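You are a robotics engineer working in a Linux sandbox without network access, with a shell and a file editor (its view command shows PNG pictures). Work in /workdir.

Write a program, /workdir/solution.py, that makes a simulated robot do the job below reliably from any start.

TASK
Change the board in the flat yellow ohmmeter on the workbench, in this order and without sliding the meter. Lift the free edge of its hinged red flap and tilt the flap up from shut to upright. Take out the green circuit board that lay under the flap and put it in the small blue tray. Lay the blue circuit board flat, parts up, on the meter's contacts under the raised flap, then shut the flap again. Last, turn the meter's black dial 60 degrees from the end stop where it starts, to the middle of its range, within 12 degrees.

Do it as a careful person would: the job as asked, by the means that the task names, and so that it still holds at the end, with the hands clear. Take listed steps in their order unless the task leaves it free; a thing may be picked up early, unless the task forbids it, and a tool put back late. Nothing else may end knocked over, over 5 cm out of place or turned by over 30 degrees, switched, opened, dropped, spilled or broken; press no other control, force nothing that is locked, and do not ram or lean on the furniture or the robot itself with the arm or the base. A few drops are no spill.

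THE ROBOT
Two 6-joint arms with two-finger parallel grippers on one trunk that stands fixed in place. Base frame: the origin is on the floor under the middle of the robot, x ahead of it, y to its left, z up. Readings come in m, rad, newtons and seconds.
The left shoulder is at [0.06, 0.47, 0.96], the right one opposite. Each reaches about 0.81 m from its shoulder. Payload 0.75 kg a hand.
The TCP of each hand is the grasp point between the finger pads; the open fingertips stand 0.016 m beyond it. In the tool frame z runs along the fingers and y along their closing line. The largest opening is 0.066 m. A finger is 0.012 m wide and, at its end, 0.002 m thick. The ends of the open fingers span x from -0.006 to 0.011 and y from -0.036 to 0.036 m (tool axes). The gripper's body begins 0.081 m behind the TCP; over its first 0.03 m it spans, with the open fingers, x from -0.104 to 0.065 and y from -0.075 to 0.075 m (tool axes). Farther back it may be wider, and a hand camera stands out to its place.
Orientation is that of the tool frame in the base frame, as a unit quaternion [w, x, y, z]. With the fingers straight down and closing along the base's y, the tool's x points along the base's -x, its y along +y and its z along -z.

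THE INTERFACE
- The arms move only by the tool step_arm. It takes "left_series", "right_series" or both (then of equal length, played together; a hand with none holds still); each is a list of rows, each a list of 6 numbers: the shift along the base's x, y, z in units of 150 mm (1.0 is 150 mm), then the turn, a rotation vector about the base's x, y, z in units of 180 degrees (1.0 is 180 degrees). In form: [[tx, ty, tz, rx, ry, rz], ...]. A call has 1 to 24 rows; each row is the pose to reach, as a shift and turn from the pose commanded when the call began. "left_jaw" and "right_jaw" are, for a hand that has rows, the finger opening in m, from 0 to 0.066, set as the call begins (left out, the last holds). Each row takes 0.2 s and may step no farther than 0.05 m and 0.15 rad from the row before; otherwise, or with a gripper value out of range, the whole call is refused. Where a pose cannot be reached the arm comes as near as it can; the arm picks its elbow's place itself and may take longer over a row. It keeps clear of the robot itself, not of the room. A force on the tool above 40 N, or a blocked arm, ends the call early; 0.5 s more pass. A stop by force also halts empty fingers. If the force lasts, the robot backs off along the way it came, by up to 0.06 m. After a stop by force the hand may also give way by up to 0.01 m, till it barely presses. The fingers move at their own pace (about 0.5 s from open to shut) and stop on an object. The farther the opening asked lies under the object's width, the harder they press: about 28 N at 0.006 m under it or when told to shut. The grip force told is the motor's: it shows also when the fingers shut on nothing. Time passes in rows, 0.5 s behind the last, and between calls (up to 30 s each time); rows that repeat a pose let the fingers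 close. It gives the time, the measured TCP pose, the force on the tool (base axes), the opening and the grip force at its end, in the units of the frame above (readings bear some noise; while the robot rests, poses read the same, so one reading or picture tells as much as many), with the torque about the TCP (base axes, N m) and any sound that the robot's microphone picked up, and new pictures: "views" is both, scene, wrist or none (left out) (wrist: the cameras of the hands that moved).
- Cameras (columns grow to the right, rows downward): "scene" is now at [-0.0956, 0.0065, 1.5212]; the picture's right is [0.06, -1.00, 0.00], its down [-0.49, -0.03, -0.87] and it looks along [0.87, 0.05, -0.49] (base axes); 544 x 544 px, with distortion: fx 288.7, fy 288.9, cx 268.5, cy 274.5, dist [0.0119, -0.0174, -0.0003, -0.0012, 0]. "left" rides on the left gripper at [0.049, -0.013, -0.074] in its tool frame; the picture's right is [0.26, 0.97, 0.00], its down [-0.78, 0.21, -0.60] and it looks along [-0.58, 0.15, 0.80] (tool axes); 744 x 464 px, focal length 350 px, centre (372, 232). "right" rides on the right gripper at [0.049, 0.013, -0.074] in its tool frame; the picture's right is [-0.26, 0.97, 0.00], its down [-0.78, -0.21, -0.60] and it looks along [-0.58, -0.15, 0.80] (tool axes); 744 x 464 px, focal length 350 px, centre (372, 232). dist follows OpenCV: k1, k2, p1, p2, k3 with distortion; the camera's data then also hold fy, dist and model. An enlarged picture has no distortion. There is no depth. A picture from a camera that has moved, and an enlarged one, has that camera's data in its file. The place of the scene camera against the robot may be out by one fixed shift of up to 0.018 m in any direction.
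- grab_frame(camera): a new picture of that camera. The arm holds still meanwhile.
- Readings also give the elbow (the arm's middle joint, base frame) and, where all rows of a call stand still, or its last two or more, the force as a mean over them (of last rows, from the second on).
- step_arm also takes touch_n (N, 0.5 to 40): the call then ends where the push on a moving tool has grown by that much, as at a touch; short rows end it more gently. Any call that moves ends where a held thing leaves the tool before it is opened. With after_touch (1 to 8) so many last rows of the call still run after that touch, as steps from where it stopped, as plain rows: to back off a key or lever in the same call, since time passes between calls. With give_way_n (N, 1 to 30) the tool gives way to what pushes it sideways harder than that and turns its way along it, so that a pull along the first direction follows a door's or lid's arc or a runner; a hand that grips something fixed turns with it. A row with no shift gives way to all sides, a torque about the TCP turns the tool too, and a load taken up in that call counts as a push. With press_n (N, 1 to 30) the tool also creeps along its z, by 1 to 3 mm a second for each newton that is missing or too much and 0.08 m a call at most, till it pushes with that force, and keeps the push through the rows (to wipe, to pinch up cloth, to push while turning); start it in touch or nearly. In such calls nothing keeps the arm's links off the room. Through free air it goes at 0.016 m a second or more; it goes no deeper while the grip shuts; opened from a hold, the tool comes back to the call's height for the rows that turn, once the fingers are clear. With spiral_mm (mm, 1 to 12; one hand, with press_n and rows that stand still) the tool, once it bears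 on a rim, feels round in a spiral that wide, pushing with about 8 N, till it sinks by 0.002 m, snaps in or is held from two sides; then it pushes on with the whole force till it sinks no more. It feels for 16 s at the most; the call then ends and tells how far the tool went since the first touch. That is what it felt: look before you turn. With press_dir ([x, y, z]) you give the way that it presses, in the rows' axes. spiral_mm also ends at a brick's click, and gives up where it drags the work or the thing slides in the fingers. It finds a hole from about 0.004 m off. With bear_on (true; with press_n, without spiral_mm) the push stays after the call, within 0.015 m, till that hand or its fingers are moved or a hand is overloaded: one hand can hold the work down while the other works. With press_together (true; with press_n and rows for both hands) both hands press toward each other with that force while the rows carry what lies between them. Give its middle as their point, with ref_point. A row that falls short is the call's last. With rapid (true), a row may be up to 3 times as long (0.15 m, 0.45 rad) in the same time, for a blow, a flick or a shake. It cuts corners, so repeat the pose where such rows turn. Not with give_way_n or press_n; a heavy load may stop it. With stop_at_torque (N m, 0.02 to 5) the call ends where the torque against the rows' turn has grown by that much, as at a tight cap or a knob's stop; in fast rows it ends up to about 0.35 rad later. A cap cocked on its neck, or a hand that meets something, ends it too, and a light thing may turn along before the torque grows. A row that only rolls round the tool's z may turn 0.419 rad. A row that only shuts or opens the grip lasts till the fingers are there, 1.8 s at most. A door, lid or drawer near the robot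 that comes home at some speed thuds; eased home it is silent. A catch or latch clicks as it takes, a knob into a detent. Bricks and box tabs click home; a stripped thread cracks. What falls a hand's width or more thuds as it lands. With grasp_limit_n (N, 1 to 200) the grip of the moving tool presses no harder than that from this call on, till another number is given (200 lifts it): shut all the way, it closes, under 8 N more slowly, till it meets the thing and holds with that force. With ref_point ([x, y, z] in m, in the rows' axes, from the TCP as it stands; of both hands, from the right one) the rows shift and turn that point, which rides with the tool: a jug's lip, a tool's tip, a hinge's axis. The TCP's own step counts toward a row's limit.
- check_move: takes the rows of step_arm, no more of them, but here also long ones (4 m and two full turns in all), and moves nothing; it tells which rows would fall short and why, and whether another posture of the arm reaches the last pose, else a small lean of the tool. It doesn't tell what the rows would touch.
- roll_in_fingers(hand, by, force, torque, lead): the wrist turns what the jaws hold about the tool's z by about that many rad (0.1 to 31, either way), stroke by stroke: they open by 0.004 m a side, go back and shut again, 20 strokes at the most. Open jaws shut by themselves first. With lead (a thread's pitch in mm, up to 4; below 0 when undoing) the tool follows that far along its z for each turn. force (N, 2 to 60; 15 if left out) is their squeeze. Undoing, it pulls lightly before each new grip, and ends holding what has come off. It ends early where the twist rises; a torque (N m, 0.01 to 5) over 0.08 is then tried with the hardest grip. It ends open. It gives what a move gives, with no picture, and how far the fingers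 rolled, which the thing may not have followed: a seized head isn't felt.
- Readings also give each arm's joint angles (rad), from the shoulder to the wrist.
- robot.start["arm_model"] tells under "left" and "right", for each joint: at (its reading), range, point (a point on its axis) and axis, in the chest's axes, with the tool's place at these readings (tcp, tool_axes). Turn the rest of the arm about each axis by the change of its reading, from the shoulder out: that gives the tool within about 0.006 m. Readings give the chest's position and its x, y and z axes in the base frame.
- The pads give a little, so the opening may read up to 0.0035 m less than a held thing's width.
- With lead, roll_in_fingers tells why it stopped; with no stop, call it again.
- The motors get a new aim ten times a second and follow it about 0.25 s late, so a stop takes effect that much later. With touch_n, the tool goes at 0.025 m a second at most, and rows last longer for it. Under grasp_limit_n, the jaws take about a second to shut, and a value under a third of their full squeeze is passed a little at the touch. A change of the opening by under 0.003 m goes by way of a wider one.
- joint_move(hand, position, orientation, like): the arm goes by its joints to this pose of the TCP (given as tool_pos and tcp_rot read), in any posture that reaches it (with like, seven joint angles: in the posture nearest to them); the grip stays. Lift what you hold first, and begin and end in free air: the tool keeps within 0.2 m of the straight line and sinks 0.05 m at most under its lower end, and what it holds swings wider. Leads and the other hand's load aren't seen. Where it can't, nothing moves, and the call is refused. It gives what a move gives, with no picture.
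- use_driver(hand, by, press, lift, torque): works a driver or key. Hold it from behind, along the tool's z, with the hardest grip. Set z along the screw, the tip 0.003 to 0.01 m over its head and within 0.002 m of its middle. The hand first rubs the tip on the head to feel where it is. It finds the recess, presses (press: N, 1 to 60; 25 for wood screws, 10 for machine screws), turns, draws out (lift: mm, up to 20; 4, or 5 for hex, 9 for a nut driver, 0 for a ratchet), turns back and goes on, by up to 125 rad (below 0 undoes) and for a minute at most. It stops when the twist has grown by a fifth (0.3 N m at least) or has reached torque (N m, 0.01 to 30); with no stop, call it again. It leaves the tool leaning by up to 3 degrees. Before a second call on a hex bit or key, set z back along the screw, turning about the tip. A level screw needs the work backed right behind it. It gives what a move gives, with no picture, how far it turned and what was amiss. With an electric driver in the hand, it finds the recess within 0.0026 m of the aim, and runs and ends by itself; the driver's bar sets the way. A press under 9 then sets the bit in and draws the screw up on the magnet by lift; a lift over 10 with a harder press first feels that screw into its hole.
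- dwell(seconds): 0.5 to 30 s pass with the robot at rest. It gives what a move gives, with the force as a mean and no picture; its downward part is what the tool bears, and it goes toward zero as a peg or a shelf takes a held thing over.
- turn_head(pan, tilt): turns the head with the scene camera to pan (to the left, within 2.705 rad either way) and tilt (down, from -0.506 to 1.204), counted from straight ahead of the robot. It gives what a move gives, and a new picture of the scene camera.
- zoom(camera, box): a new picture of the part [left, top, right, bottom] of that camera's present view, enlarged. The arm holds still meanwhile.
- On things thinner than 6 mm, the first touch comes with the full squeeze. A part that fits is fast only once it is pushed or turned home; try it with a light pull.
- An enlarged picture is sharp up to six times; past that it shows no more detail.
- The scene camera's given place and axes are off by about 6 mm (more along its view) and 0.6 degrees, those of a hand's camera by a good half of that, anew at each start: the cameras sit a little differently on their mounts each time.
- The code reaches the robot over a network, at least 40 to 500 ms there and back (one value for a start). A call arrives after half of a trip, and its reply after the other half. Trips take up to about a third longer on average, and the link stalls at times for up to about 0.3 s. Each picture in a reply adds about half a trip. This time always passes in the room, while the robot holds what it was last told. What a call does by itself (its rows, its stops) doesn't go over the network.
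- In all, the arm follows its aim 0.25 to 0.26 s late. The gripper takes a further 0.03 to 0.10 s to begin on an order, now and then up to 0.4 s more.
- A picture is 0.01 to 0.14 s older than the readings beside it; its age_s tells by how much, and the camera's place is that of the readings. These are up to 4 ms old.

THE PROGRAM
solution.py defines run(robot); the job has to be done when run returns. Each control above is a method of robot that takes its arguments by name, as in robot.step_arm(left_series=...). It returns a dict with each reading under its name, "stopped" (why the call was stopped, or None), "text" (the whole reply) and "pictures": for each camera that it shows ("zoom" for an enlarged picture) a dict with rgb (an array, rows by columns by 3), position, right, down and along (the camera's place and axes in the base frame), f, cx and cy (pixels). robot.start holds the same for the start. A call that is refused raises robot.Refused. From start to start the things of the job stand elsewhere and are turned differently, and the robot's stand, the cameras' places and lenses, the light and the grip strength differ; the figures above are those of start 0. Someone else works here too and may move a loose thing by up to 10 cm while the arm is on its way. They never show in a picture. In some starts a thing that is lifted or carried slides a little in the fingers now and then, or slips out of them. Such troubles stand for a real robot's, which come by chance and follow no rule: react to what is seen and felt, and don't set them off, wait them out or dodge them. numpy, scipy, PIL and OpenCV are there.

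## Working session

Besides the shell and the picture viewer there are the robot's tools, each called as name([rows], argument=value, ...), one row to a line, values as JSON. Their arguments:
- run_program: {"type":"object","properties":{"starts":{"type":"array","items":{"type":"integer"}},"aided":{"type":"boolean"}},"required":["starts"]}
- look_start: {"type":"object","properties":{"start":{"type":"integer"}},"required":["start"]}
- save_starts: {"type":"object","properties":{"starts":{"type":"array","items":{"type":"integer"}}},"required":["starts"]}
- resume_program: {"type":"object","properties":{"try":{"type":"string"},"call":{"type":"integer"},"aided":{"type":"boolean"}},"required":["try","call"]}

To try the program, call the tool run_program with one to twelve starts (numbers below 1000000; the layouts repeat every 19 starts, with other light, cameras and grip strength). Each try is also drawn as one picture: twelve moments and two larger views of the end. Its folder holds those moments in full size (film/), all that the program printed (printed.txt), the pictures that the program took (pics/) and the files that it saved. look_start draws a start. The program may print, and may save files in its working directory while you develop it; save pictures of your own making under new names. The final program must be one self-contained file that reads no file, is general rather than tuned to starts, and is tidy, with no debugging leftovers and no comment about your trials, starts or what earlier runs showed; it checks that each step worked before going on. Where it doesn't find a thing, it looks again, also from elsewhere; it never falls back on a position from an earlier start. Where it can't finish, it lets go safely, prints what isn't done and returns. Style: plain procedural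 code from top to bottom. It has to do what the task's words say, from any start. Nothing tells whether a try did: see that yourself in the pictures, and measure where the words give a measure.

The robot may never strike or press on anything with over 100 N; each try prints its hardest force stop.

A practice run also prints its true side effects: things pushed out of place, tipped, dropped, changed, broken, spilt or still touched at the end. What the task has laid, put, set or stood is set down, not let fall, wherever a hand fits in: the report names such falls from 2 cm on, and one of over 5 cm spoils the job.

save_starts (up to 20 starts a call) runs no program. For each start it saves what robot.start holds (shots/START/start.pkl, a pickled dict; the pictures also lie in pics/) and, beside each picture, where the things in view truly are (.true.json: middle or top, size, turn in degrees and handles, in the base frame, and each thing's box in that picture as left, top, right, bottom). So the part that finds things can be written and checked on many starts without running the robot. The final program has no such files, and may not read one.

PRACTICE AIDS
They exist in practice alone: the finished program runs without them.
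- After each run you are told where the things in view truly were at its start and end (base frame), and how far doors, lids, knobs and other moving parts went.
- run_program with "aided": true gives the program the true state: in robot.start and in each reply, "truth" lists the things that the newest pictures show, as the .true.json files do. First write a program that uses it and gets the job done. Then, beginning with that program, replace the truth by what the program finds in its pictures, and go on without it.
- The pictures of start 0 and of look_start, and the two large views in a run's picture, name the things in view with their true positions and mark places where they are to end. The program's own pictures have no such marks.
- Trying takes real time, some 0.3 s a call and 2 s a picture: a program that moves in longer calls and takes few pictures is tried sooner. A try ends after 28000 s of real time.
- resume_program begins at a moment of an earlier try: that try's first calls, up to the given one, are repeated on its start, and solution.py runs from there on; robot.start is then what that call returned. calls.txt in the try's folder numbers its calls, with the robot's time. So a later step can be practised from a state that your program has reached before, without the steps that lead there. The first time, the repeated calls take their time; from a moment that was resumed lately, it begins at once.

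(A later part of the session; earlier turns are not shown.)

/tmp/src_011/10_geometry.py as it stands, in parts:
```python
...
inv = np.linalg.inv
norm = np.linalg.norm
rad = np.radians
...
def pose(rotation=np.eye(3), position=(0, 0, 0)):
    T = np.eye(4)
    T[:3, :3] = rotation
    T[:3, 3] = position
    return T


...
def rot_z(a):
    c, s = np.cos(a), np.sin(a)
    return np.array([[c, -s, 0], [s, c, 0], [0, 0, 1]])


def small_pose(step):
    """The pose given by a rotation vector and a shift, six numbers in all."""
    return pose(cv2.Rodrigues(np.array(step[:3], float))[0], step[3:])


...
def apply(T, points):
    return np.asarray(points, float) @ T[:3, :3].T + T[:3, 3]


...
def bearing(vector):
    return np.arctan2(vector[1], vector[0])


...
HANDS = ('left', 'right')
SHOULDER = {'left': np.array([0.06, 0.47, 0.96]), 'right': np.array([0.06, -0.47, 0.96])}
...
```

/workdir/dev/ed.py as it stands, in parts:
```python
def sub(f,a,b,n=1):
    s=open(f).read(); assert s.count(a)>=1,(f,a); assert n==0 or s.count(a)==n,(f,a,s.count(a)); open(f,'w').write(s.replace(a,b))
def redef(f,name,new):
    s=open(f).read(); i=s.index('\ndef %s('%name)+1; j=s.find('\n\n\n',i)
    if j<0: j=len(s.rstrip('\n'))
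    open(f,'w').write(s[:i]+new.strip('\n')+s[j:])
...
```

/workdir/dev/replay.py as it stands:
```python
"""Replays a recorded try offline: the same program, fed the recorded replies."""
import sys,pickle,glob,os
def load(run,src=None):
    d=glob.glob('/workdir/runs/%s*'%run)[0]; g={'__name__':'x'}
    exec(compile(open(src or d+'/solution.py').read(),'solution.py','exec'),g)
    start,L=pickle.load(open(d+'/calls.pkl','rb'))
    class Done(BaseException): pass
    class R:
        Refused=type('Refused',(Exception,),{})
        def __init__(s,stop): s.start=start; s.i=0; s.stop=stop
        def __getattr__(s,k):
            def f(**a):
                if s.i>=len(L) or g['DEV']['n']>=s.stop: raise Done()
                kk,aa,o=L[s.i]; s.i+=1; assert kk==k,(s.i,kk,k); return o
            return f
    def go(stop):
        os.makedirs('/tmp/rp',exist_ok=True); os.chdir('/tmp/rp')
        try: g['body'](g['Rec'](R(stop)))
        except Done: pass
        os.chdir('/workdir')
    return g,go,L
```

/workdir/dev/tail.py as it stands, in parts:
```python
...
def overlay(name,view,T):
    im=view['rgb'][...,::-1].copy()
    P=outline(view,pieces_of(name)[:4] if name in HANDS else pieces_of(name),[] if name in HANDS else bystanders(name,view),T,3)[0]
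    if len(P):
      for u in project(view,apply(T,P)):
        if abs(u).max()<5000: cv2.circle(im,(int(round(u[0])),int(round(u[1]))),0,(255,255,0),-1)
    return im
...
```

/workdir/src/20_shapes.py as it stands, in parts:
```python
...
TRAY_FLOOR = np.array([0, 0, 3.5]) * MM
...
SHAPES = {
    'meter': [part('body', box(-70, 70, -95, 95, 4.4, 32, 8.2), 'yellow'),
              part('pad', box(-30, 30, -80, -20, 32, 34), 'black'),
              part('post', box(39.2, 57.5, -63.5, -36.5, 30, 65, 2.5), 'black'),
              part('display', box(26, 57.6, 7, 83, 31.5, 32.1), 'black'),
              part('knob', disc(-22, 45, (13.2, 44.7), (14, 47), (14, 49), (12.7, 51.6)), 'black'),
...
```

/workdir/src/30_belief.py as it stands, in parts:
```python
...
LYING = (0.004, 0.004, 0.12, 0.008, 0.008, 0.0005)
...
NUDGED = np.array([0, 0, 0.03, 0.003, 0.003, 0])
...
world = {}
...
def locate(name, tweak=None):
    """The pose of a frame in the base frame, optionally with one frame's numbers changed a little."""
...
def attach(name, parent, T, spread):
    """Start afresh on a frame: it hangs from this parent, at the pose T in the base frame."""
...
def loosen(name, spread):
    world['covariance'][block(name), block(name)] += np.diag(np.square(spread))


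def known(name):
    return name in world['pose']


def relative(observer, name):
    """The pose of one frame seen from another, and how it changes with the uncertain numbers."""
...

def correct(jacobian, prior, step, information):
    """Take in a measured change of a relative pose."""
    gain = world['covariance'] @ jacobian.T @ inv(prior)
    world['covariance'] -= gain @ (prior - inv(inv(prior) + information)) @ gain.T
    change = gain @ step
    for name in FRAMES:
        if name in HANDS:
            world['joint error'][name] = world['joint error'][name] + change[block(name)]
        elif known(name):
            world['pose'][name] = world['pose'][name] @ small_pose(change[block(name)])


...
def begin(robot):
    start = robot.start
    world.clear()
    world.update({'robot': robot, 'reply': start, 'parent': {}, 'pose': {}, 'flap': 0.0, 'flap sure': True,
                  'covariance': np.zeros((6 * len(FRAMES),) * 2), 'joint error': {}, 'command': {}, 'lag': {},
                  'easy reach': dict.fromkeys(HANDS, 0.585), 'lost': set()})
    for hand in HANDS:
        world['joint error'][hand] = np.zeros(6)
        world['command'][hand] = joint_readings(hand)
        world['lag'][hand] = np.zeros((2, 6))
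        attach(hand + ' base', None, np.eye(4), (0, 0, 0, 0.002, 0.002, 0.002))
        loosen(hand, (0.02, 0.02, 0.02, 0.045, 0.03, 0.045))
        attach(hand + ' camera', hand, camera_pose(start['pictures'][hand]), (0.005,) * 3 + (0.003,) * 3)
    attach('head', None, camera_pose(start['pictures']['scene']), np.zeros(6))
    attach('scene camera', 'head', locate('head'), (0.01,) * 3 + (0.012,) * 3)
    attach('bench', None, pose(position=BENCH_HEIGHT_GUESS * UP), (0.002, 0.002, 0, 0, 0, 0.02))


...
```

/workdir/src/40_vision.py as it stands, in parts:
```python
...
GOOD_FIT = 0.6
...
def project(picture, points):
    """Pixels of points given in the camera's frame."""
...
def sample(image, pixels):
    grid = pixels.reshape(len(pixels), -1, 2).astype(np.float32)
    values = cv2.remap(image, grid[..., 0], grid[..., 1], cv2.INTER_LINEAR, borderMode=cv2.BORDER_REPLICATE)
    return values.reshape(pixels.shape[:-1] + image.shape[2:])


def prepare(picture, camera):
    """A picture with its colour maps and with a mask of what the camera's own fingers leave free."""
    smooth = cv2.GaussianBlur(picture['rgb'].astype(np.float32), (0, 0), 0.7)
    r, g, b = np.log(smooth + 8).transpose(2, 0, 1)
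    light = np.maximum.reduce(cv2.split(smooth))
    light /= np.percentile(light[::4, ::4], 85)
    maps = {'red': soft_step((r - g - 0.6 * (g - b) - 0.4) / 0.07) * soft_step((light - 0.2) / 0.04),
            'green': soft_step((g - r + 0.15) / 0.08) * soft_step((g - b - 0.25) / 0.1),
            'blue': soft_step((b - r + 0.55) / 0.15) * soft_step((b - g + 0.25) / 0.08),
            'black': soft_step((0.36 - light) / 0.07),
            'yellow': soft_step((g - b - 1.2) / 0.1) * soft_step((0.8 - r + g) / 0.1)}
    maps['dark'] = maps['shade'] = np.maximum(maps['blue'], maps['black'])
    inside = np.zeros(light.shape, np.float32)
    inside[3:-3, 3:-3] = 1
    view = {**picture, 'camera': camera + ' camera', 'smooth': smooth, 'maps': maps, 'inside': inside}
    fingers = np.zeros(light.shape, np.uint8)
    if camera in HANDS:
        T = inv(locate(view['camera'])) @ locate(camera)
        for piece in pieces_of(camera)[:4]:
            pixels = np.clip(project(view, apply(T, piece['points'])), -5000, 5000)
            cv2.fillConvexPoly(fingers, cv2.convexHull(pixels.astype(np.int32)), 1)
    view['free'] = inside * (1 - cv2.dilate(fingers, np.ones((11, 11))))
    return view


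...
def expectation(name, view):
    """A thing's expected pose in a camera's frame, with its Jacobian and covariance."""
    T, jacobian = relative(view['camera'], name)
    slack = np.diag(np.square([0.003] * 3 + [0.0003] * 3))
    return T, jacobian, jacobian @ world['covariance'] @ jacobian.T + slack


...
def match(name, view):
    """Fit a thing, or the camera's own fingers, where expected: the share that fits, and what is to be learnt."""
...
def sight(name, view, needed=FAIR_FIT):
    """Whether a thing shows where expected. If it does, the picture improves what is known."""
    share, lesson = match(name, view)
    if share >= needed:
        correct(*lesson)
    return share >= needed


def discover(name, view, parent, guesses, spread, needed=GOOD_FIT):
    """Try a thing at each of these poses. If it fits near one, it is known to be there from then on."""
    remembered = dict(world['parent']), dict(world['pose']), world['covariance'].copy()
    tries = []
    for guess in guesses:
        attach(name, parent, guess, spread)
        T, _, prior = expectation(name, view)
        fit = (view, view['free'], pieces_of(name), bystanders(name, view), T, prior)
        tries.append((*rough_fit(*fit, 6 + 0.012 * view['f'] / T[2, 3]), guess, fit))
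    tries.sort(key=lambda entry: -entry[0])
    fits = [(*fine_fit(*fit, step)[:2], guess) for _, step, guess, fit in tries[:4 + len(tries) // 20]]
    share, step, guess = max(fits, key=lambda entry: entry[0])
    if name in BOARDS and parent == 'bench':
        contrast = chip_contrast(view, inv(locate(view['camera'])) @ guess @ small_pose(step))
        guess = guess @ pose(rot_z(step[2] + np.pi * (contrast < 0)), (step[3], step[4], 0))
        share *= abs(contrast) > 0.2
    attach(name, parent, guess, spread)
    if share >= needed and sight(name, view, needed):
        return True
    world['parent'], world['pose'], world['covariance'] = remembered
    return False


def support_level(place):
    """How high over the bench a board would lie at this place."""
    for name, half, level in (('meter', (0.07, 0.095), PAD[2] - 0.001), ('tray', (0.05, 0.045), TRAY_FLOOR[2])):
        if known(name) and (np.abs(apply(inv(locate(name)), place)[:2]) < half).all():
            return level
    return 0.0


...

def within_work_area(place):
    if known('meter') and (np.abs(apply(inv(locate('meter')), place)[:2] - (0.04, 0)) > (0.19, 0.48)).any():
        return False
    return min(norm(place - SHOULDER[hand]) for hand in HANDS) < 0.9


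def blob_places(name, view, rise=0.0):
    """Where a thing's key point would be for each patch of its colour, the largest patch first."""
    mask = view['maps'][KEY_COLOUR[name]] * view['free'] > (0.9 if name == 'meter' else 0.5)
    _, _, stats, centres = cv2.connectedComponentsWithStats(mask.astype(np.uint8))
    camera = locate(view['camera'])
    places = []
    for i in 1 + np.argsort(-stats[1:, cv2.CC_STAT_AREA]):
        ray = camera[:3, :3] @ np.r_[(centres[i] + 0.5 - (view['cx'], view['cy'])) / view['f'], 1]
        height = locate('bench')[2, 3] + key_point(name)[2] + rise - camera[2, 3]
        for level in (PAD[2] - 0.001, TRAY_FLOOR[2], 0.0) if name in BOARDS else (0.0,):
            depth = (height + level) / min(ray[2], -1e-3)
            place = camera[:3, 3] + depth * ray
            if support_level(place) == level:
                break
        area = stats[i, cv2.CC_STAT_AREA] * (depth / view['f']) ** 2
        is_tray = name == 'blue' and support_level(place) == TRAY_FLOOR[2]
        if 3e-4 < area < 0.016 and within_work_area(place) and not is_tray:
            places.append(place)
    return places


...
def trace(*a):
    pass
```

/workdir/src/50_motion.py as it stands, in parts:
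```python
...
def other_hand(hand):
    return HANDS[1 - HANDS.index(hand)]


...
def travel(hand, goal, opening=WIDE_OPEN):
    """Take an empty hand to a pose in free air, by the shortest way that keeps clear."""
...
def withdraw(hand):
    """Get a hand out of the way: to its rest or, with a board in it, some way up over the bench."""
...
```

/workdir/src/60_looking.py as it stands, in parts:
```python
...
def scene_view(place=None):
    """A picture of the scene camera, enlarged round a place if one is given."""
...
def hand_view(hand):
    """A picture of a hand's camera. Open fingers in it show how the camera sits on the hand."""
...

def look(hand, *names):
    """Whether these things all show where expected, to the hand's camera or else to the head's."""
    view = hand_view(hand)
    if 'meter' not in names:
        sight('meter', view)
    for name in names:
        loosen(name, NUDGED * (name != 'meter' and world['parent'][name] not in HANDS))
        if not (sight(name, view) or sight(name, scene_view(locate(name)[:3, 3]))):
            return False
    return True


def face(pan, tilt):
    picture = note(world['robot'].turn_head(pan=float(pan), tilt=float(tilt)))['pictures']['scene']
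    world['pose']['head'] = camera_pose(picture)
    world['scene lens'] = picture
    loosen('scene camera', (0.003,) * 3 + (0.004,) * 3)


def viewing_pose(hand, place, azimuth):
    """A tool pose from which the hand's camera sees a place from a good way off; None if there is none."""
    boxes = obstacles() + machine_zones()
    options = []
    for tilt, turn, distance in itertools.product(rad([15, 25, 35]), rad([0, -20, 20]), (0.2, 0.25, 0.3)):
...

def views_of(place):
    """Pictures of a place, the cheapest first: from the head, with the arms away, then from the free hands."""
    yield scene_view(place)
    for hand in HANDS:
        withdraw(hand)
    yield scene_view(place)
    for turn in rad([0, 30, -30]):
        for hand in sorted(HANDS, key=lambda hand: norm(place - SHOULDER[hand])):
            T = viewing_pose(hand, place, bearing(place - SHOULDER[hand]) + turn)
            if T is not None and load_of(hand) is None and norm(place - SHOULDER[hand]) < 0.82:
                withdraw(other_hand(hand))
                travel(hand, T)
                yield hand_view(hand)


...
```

View /tmp/a0.png

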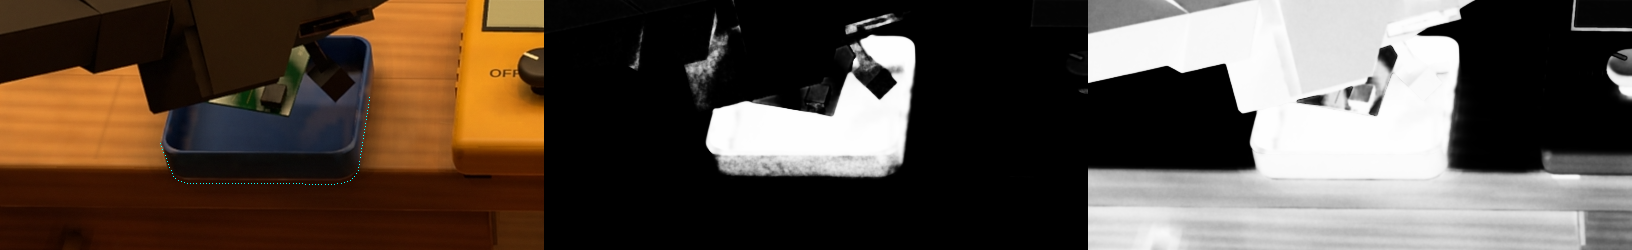

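```bash
cd /workdir; for r in runs/01[145]_start*; do for h in left right; do echo -n "$(basename $r) "; grep -m1 "sight meter  $h" $r/log.txt | tr -s ' ' | cut -c1-120; done; done | grep sight; cat dev/data.py dev/c3.py dev/c4.py; cat src/10_geometry.py | sed -n 1,126p
```

```text
011_start1 [16] sight meter left camera share 0.82 surprise 2.3 [-17.8 -88.5 -12.8 2.6 -4.3 5.6]
011_start1 011_start15 [67] sight meter left camera share 0.28 surprise 2.3 [ 13.6 -34.1 -26.4 6.6 -12.3 -1.7]
011_start15 [43] sight meter right camera share 0.63 surprise 2.9 [-59. -66. 102.1 -1.4 9.8 -2. ]
011_start18 [39] sight meter left camera share 0.33 surprise 1.3 [ 25.8 -46.1 -2.6 16.1 12. 6.6]
011_start18 [14] sight meter right camera share 0.91 surprise 2.6 [ -5.7 49.2 -31.1 -9.8 13.2 -15.3]
011_start2 [40] sight meter left camera share 0.78 surprise 1.6 [ 27.1 48.4 29.7 -8.7 6.2 -10.6]
011_start2 [16] sight meter right camera share 0.87 surprise 2.1 [ 64.1 78.1 -71.8 9.1 -10.3 11.3]
014_start15 [37] sight meter left camera share 0.35 surprise 2.3 [ 38.3 -62.9 -5.8 7.1 -5.9 -3.7]
014_start15 [14] sight meter right camera share 0.82 surprise 3.4 [-56.7 -80. 95. 5.5 9.3 -4.3]
014_start58 [14] sight meter left camera share 0.84 surprise 1.9 [-13.6 -94.8 5.2 21.6 2. 3.9]
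014_start58 014_start60 [37] sight meter left camera share 0.45 surprise 2.6 [ 41.3 -88.5 -92.6 -0.9 -17.4 12.7]
014_start60 [14] sight meter right camera share 0.83 surprise 3.8 [68.3 2.9 -4.8 24. -8.2 16.3]
014_start68 [37] sight meter left camera share 0.53 surprise 1.1 [-20.8 -18.3 -0.3 10. -3.9 11. ]
014_start68 [14] sight meter right camera share 0.89 surprise 1.4 [-49.7 -32. 11.8 -1.7 -5.9 -4. ]
015_start61 [39] sight meter left camera share 0.68 surprise 2.7 [ -5.1 -72.8 9.1 10. 8.4 13.6]
015_start61 [16] sight meter right camera share 0.89 surprise 1.4 [ 0.7 -25.5 -2.1 14.4 1.6 8.9]
015_start62 [37] sight meter left camera share 0.72 surprise 1.9 [ 13.7 -55.7 -8.9 3.3 -6.8 5.7]
015_start62 [14] sight meter right camera share 0.89 surprise 1.3 [-24.9 3.2 -14.5 1.4 0.2 -1.6]
015_start63 [39] sight meter left camera share 0.61 surprise 1.6 [ 28.2 -21.1 -33.1 -6.5 -4.1 3.7]
015_start63 [14] sight meter right camera share 0.89 surprise 1.8 [51.2 45.9 -0.5 -6. 3.9 17.5]
015_start64 [34] sight meter left camera share 0.90 surprise 1.8 [ 46.4 -55.8 -47.6 -1.5 3.2 -6.2]
015_start64 [17] sight meter right camera share 0.90 surprise 1.7 [ 10.9 30.9 -11.7 1.8 11.6 -3.1]
015_start65 015_start65 [14] sight meter right camera share 0.27 surprise 2.8 [ 86.8 53.8 -107.1 25.9 -15.9 16.4]
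015_start72 [41] sight meter left camera share 0.37 surprise 1.5 [ 42.7 -28.9 -23.4 -1.3 4.8 -3.3]
015_start72 [14] sight meter right camera share 0.87 surprise 3.2 [-52.6 -72.4 97.3 -8.1 27.7 -1.8]
exec(open('/workdir/dev/lib.py').read())
import copy
def trace(*a): LAST[:]=a
LAST=[]
def views(run):
    """yields (label, view) with world set up from the truth"""
    d=glob.glob('/workdir/runs/%s'%run)[0]
    start,L=pickle.load(open(d+'/calls.pkl','rb'))
    def rest(tag):
        n,w=pickle.load(open(d+'/snap_%s.pkl'%tag,'rb')); world.clear(); world.update(w); return n
    n=rest('truth')
    yield 'wide',prepare(L[n-1][2]['pictures']['scene'],'scene')
    for i,name in enumerate(('meter','tray','blue')): yield name,prepare(L[n+i][2]['pictures']['zoom'],'scene')
    for h in('right','left'):
        if os.path.exists(d+'/snap_%s.pkl'%h):
            n=rest(h); p=L[n-1][2]['pictures'][h]; sight(h,prepare(p,h),GOOD_FIT); yield h,prepare(p,h)
import os
RUNS=[os.path.basename(os.path.dirname(f)) for f in sorted(glob.glob('/workdir/runs/*/snap_truth.pkl'))]
exec(open('/workdir/dev/data.py').read())
for run in RUNS:
    o=[run[-2:]]
    for label,v in views(run):
        if label=='wide':
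            for n in('meter','tray','blue'):
                P=blob_places(n,v); d=[norm((p-apply(locate(n),key_point(n)))[:2]) for p in P]
                o.append('%s%d/%d:%.0f'%(n[0],np.argmin(d),len(P),min(d)*1000))
            continue
        o.append('|')
        for n in {'meter':['meter','green'],'tray':['tray'],'blue':['blue'],'right':['meter','green','blue'],'left':['tray']}[label]:
            ok=sight(n,v); o.append('%s %.2f'%(n[:2],LAST[4]))
            if n in BOARDS: o.append('(%.2f)'%chip_contrast(v,LAST[3]))
    print(*o)
# survey test on the collected pictures: spot each thing from scratch in each zoom
exec(open('/workdir/dev/data.py').read())
for run in RUNS:
    o=[run[-2:]]; V=dict(views(run)); 
    n,w=pickle.load(open('/workdir/runs/'+run+'/snap_truth.pkl','rb')); world.clear(); world.update(w)
    true={k:locate(k) for k in THINGS}
    for k in THINGS: del world['pose'][k]
    for k in('meter','tray','blue'):
        t=time.time(); P=blob_places(k,V['wide']); mid=locate('meter')[:3,3] if known('meter') else apply(locate('head'),[0,0,.9])
        P.sort(key=lambda p:norm(p-mid)); rank=np.argmin([norm((p-apply(true[k],key_point(k)))[:2]) for p in P])
        ok=spot(k,V[k])
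        if not ok: o.append(k+' FAIL'); attach(k,'bench',true[k],LYING); continue
        e=inv(true[k])@locate(k); o.append('%s r%d/%d %.2f d%s y%.0f %.0fs'%(k,rank,len(P),LAST[4],np.round(e[:3,3]*1000).astype(int),np.degrees(bearing(e[:3,0])),time.time()-t))
        if k=='meter': attach('green','meter',locate('meter')@pose(rot_z(-np.pi/2),PAD),LYING)
    print(*o,flush=True)
"""Change the board in the ohmmeter: raise the flap, swap the boards, shut the flap, set the dial.

Everything is located by fitting outline models to the camera pictures. One Kalman filter holds the poses
of the things together with the errors of the arms' joint readings and of the cameras' mounts.
Lengths are in metres and angles in radians, except where a name or a table says otherwise.
"""
import functools
import itertools

import cv2
import numpy as np
from scipy.spatial import ConvexHull
from scipy.spatial.transform import Rotation

inv = np.linalg.inv
norm = np.linalg.norm
rad = np.radians
MM = 0.001
UP = np.array([0.0, 0.0, 1.0])


# ---------------------------------------------------------------- poses

def pose(rotation=np.eye(3), position=(0, 0, 0)):
    T = np.eye(4)
    T[:3, :3] = rotation
    T[:3, 3] = position
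    return T


def rot_y(a):
    c, s = np.cos(a), np.sin(a)
    return np.array([[c, 0, s], [0, 1, 0], [-s, 0, c]])


def rot_z(a):
    c, s = np.cos(a), np.sin(a)
    return np.array([[c, -s, 0], [s, c, 0], [0, 0, 1]])


def small_pose(step):
    """The pose given by a rotation vector and a shift, six numbers in all."""
    return pose(cv2.Rodrigues(np.array(step[:3], float))[0], step[3:])


def pose_step(T):
    return np.r_[Rotation.from_matrix(T[:3, :3]).as_rotvec(), T[:3, 3]]


def apply(T, points):
    return np.asarray(points, float) @ T[:3, :3].T + T[:3, 3]


def shifted(T, shift):
    return pose(T[:3, :3], T[:3, 3] + shift)


def backed_off(T, distance):
    return shifted(T, -distance * T[:3, 2])


def bearing(vector):
    return np.arctan2(vector[1], vector[0])


def wrap(angle, period=2 * np.pi):
    return (angle + period / 2) % period - period / 2


def levelled(T):
    return pose(rot_z(bearing(T[:3, 0])), T[:3, 3])


def between(poses, stride, turn):
    """Poses along the straight legs from the first pose to the last, in steps no larger than given."""
    path = []
    for A, B in zip(poses, poses[1:]):
        step = pose_step(inv(A) @ B)
        count = max(1, int(np.ceil(max(norm(step[3:]) / stride, norm(step[:3]) / turn))))
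        path += [A @ small_pose(step * i / count) for i in range(1, count + 1)]
    return path


def pointing(azimuth, tilt):
    """Tool axes with the fingers leaning from straight down toward an azimuth and closing level."""
    return rot_z(azimuth) @ rot_y(np.pi - tilt)


# ---------------------------------------------------------------- arms

HANDS = ('left', 'right')
SHOULDER = {'left': np.array([0.06, 0.47, 0.96]), 'right': np.array([0.06, -0.47, 0.96])}
JOINT_SIGN = {'left': np.array([-1, 1, 1, -1, 1, -1]), 'right': np.ones(6)}
UPPER_ARM = np.array([0.05955, 0.0, 0.3])
FOREARM = 0.3
HAND_LENGTH = 0.1997
WRIST_REACH = 0.598
JOINT_LOW = np.array([-2.9, -1.6, 0.3, -2.9, 0.12, -2.9])
JOINT_HIGH = np.array([2.9, 1.18, 2.9, 2.9, 2.1, 2.9])
WIDE_OPEN = 0.066


def tool_pose(hand, q):
    upper = rot_z(q[0]) @ rot_y(q[1])
    lower = upper @ rot_y(q[2])
    axes = lower @ rot_z(q[3]) @ rot_y(q[4]) @ rot_z(q[5])
    return pose(axes, SHOULDER[hand] + upper @ UPPER_ARM + FOREARM * lower[:, 2] + HAND_LENGTH * axes[:, 2])


def wrist_offset(hand, T):
    return T[:3, 3] - HAND_LENGTH * T[:3, 2] - SHOULDER[hand]


def joints_for(hand, T):
    """Joint angles for a tool pose, elbow up and wrist bent down; the arm is stretched if it is too far."""
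    wrist = wrist_offset(hand, T)
    upper = norm(UPPER_ARM)
    crook = np.arctan2(UPPER_ARM[0], UPPER_ARM[2])
    bend = np.arccos(np.clip((wrist @ wrist - upper ** 2 - FOREARM ** 2) / (2 * upper * FOREARM), -1, 0.997))
    waist = bearing(wrist)
    lift = np.arctan2(norm(wrist[:2]), wrist[2]) - np.arctan2(FOREARM * np.sin(bend), upper + FOREARM * np.cos(bend))
    W = (rot_z(waist) @ rot_y(lift + bend)).T @ T[:3, :3]
    return np.array([waist, lift - crook, bend + crook, np.arctan2(W[1, 2], W[0, 2]),
                     np.arccos(np.clip(W[2, 2], -1, 1)), np.arctan2(W[2, 1], -W[2, 0])])
```

```bash
cd /workdir; cp -r src /tmp/src_015; cat dev/ed.py; cat dev/lib.py; python3 dev/c3.py > /tmp/c3_before.txt; cat /tmp/c3_before.txt
```

```text
def sub(f,a,b,n=1):
    s=open(f).read(); assert s.count(a)>=1,(f,a); assert n==0 or s.count(a)==n,(f,a,s.count(a)); open(f,'w').write(s.replace(a,b))
def redef(f,name,new):
    s=open(f).read(); i=s.index('\ndef %s('%name)+1; j=s.find('\n\n\n',i)
    if j<0: j=len(s.rstrip('\n'))
    open(f,'w').write(s[:i]+new.strip('\n')+s[j:])
G='src/10_geometry.py'; S='src/20_shapes.py'; B='src/30_belief.py'; V='src/40_vision.py'; M='src/50_motion.py'; K='src/60_looking.py'; F='src/70_flap.py'; D='src/80_boards.py'; X='src/85_dial.py'; R='src/90_run.py'
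import glob,pickle,time,sys
for f in sorted(glob.glob('/workdir/src/*.py')): exec(compile(open(f).read(),f,'exec'),globals())
np.set_printoptions(precision=1,suppress=True,linewidth=170)
IMS=[]
def overlay(name,view,T,scale=1):
    im=cv2.resize(view['rgb'],None,fx=scale,fy=scale,interpolation=cv2.INTER_CUBIC)[...,::-1].copy()
    P=outline(view,pieces_of(name)[:4] if name in HANDS else pieces_of(name),[] if name in HANDS else bystanders(name,view),T,3)[0]
    if len(P):
      for u in (project(view,apply(T,P))+.5)*scale-.5:
        if abs(u).max()<5000: cv2.circle(im,(int(round(u[0])),int(round(u[1]))),0 if scale<2 else 1,(255,255,0),-1)
    return im
def trace(kind,name,view,T,share,surprise,step):
    print('  %-6s %-13s share %.2f surprise %.1f'%(name,view['camera'],share,surprise),step*1000)
    im=overlay(name,view,T); cv2.putText(im,'%d %s %.2f'%(len(IMS),name,share),(3,14),0,0.5,(255,255,255),1); IMS.append(im)
def sheet(idx,cols=3,scale=0.7,out='/tmp/a.png'):
    ims=[]
    for i in idx:
        c=np.zeros((464,744,3),np.uint8); im=IMS[i]
        if im.shape[0]>464: im=cv2.resize(im,(464,464),interpolation=cv2.INTER_AREA)
        c[:im.shape[0],:im.shape[1]]=im; ims.append(cv2.resize(c,None,fx=scale,fy=scale,interpolation=cv2.INTER_AREA))
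    while len(ims)%cols: ims.append(ims[0]*0)
    cv2.imwrite(out,np.vstack([np.hstack(ims[j:j+cols]) for j in range(0,len(ims),cols)]))
class Obj: pass
40 m0/2:19 t0/2:19 b0/1:20 | me 0.88 gr 0.68 (0.63) | tr 0.88 | bl 0.84 (0.47) | me 0.75 gr 0.74 (0.72) bl 0.88 (0.52) | tr 0.89
41 m0/2:11 t0/2:8 b0/1:16 | me 0.90 gr 0.74 (0.37) | tr 0.85 | bl 0.78 (0.61) | me 0.80 gr 0.66 (0.89) bl 0.76 (0.58) | tr 0.80
42 m0/1:14 t0/2:9 b0/1:15 | me 0.91 gr 0.75 (0.53) | tr 0.67 | bl 0.82 (0.62) | me 0.87 gr 0.76 (1.07) bl 0.82 (0.60) | tr 0.60
43 m0/2:16 t0/2:20 b0/1:13 | me 0.87 gr 0.67 (0.54) | tr 0.81 | bl 0.83 (0.59) | me 0.85 gr 0.68 (1.19) bl 0.88 (0.60) | tr 0.80
44 m0/2:11 t0/2:12 b0/1:12 | me 0.85 gr 0.75 (0.44) | tr 0.94 | bl 0.84 (0.35) | me 0.80 gr 0.71 (1.08) bl 0.90 (0.57) | tr 0.72
45 m0/2:16 t0/2:18 b0/1:20 | me 0.87 gr 0.74 (0.56) | tr 0.74 | bl 0.84 (0.60) | me 0.77 gr 0.66 (0.90) bl 0.80 (0.09) | tr 0.85
47 m0/1:17 t0/2:21 b0/1:20 | me 0.92 gr 0.77 (0.46) | tr 0.79 | bl 0.80 (0.65) | me 0.91 gr 0.69 (1.04) bl 0.82 (0.49) | tr 0.88
48 m0/1:9 t0/2:11 b0/1:13 | me 0.91 gr 0.75 (0.38) | tr 0.75 | bl 0.80 (0.71) | me 0.77 gr 0.72 (0.75) bl 0.85 (0.65) | tr 0.86
49 m0/2:22 t0/2:24 b0/1:25 | me 0.94 gr 0.78 (0.55) | tr 0.81 | bl 0.81 (0.78) | me 0.85 gr 0.71 (0.86) bl 0.83 (0.49) | tr 0.86
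50 m0/1:5 t0/2:9 b0/1:2 | me 0.86 gr 0.79 (0.46) | tr 0.76 | bl 0.82 (0.89) | me 0.87 gr 0.73 (0.70) bl 0.80 (0.59) | tr 0.90
```

```bash
cd /workdir; cat > /tmp/e.py <<'EOF'
exec(open('dev/ed.py').read())
sub(V,"maps['dark'] = maps['shade'] = np.maximum(maps['blue'], maps['black'])","maps['dark'] = maps['shade'] = np.maximum(maps['blue'], 0.6 * maps['black'])")
sub(V,"""    if known('meter') and (np.abs(apply(inv(locate('meter')), place)[:2] - (0.04, 0)) > (0.19, 0.48)).any():""",
"""    if known('meter') and (np.abs(apply(inv(locate('meter')), place)[:2] + (0.015, 0)) > (0.135, 0.48)).any():""")
EOF
python3 /tmp/e.py; python3 dev/c3.py | cut -d'|' -f3,6 | paste - <(cut -d'|' -f3,6 /tmp/c3_before.txt)
cat > dev/tr.py <<'EOF'
# re-match tray in recorded runs with the present vision code
import sys; sys.path.insert(0,'/workdir/dev')
from replay import load
import re,numpy as np,pickle
for run in sys.argv[1:]:
    g,go,L=load(run); orig=g['match']; src=open('/workdir/src/40_vision.py').read()
    out=[]
    def m(name,view):
        r=orig(name,view)
        if name=='tray':
            o=[]
            for k in (0.75,0.6,0.45):
                v=dict(view); v['maps']=dict(view['maps']); v['maps']['dark']=v['maps']['shade']=np.maximum(v['maps']['blue'],k*v['maps']['black'])
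                o.append(orig(name,v)[0])
            out.append('%d%s %.2f>%s'%(g['DEV']['n'],view['camera'][0],r[0],'/'.join('%.2f'%x for x in o)))
        return r
    g['match']=m; go(1000); print(run,*out,sep=' | ',flush=True)
EOF
for r in 015_start64 015_start61 015_start62 015_start63 015_start72 014_start58 014_start60 014_start68; do python3 dev/tr.py $r 2>&1 | tail -1 & done; wait; nproc
```

```text
 tr 0.84 | tr 0.86	 tr 0.88 | tr 0.89
 tr 0.84 | tr 0.75	 tr 0.85 | tr 0.80
 tr 0.64 | tr 0.77	 tr 0.67 | tr 0.60
 tr 0.82 | tr 0.87	 tr 0.81 | tr 0.80
 tr 0.93 | tr 0.71	 tr 0.94 | tr 0.72
 tr 0.74 | tr 0.85	 tr 0.74 | tr 0.85
 tr 0.78 | tr 0.88	 tr 0.79 | tr 0.88
 tr 0.75 | tr 0.87	 tr 0.75 | tr 0.86
 tr 0.77 | tr 0.86	 tr 0.81 | tr 0.86
 tr 0.74 | tr 0.90	 tr 0.76 | tr 0.90
015_start61 | 11s 0.77>0.81/0.83/0.79 | 50l 0.82>0.86/0.86/0.82 | 55l 0.49>0.57/0.75/0.72 | 56s 0.55>0.58/0.55/0.50 | 102s 0.67>0.70/0.69/0.68
015_start63 | 9s 0.95>0.95/0.94/0.88 | 49l 0.80>0.77/0.73/0.44 | 54l 0.86>0.86/0.84/0.76 | 105s 0.86>0.87/0.89/0.81
014_start60 | 9s 0.94>0.94/0.91/0.81 | 51l 0.80>0.78/0.78/0.78 | 56l 0.83>0.83/0.81/0.78 | 126s 0.93>0.90/0.85/0.78
014_start58 | 9s 0.71>0.72/0.72/0.73 | 36l 0.61>0.61/0.00/0.00 | 41l 0.82>0.94/0.94/0.94 | 101s 0.71>0.71/0.71/0.70
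015_start62 | 9s 0.81>0.82/0.81/0.81 | 48l 0.84>0.83/0.83/0.83 | 53l 0.80>0.80/0.80/0.74 | 100s 0.82>0.82/0.82/0.82
014_start68 | 9s 0.84>0.85/0.79/0.75 | 47l 0.84>0.88/0.84/0.83 | 52l 0.90>0.85/0.83/0.73 | 102s 0.81>0.80/0.78/0.74
015_start72 | 9s 0.88>0.87/0.86/0.84 | 52l 0.63>0.63/0.60/0.60 | 57l 0.68>0.60/0.66/0.70 | 119s 0.84>0.83/0.85/0.85
015_start64 | 11s 0.56>0.56/0.56/0.56 | 12s 0.74>0.72/0.72/0.73 | 47l 0.00>0.00/0.00/0.00 | 48s 0.26>0.26/0.26/0.28 | 49s 0.73>0.73/0.73/0.73
2
```

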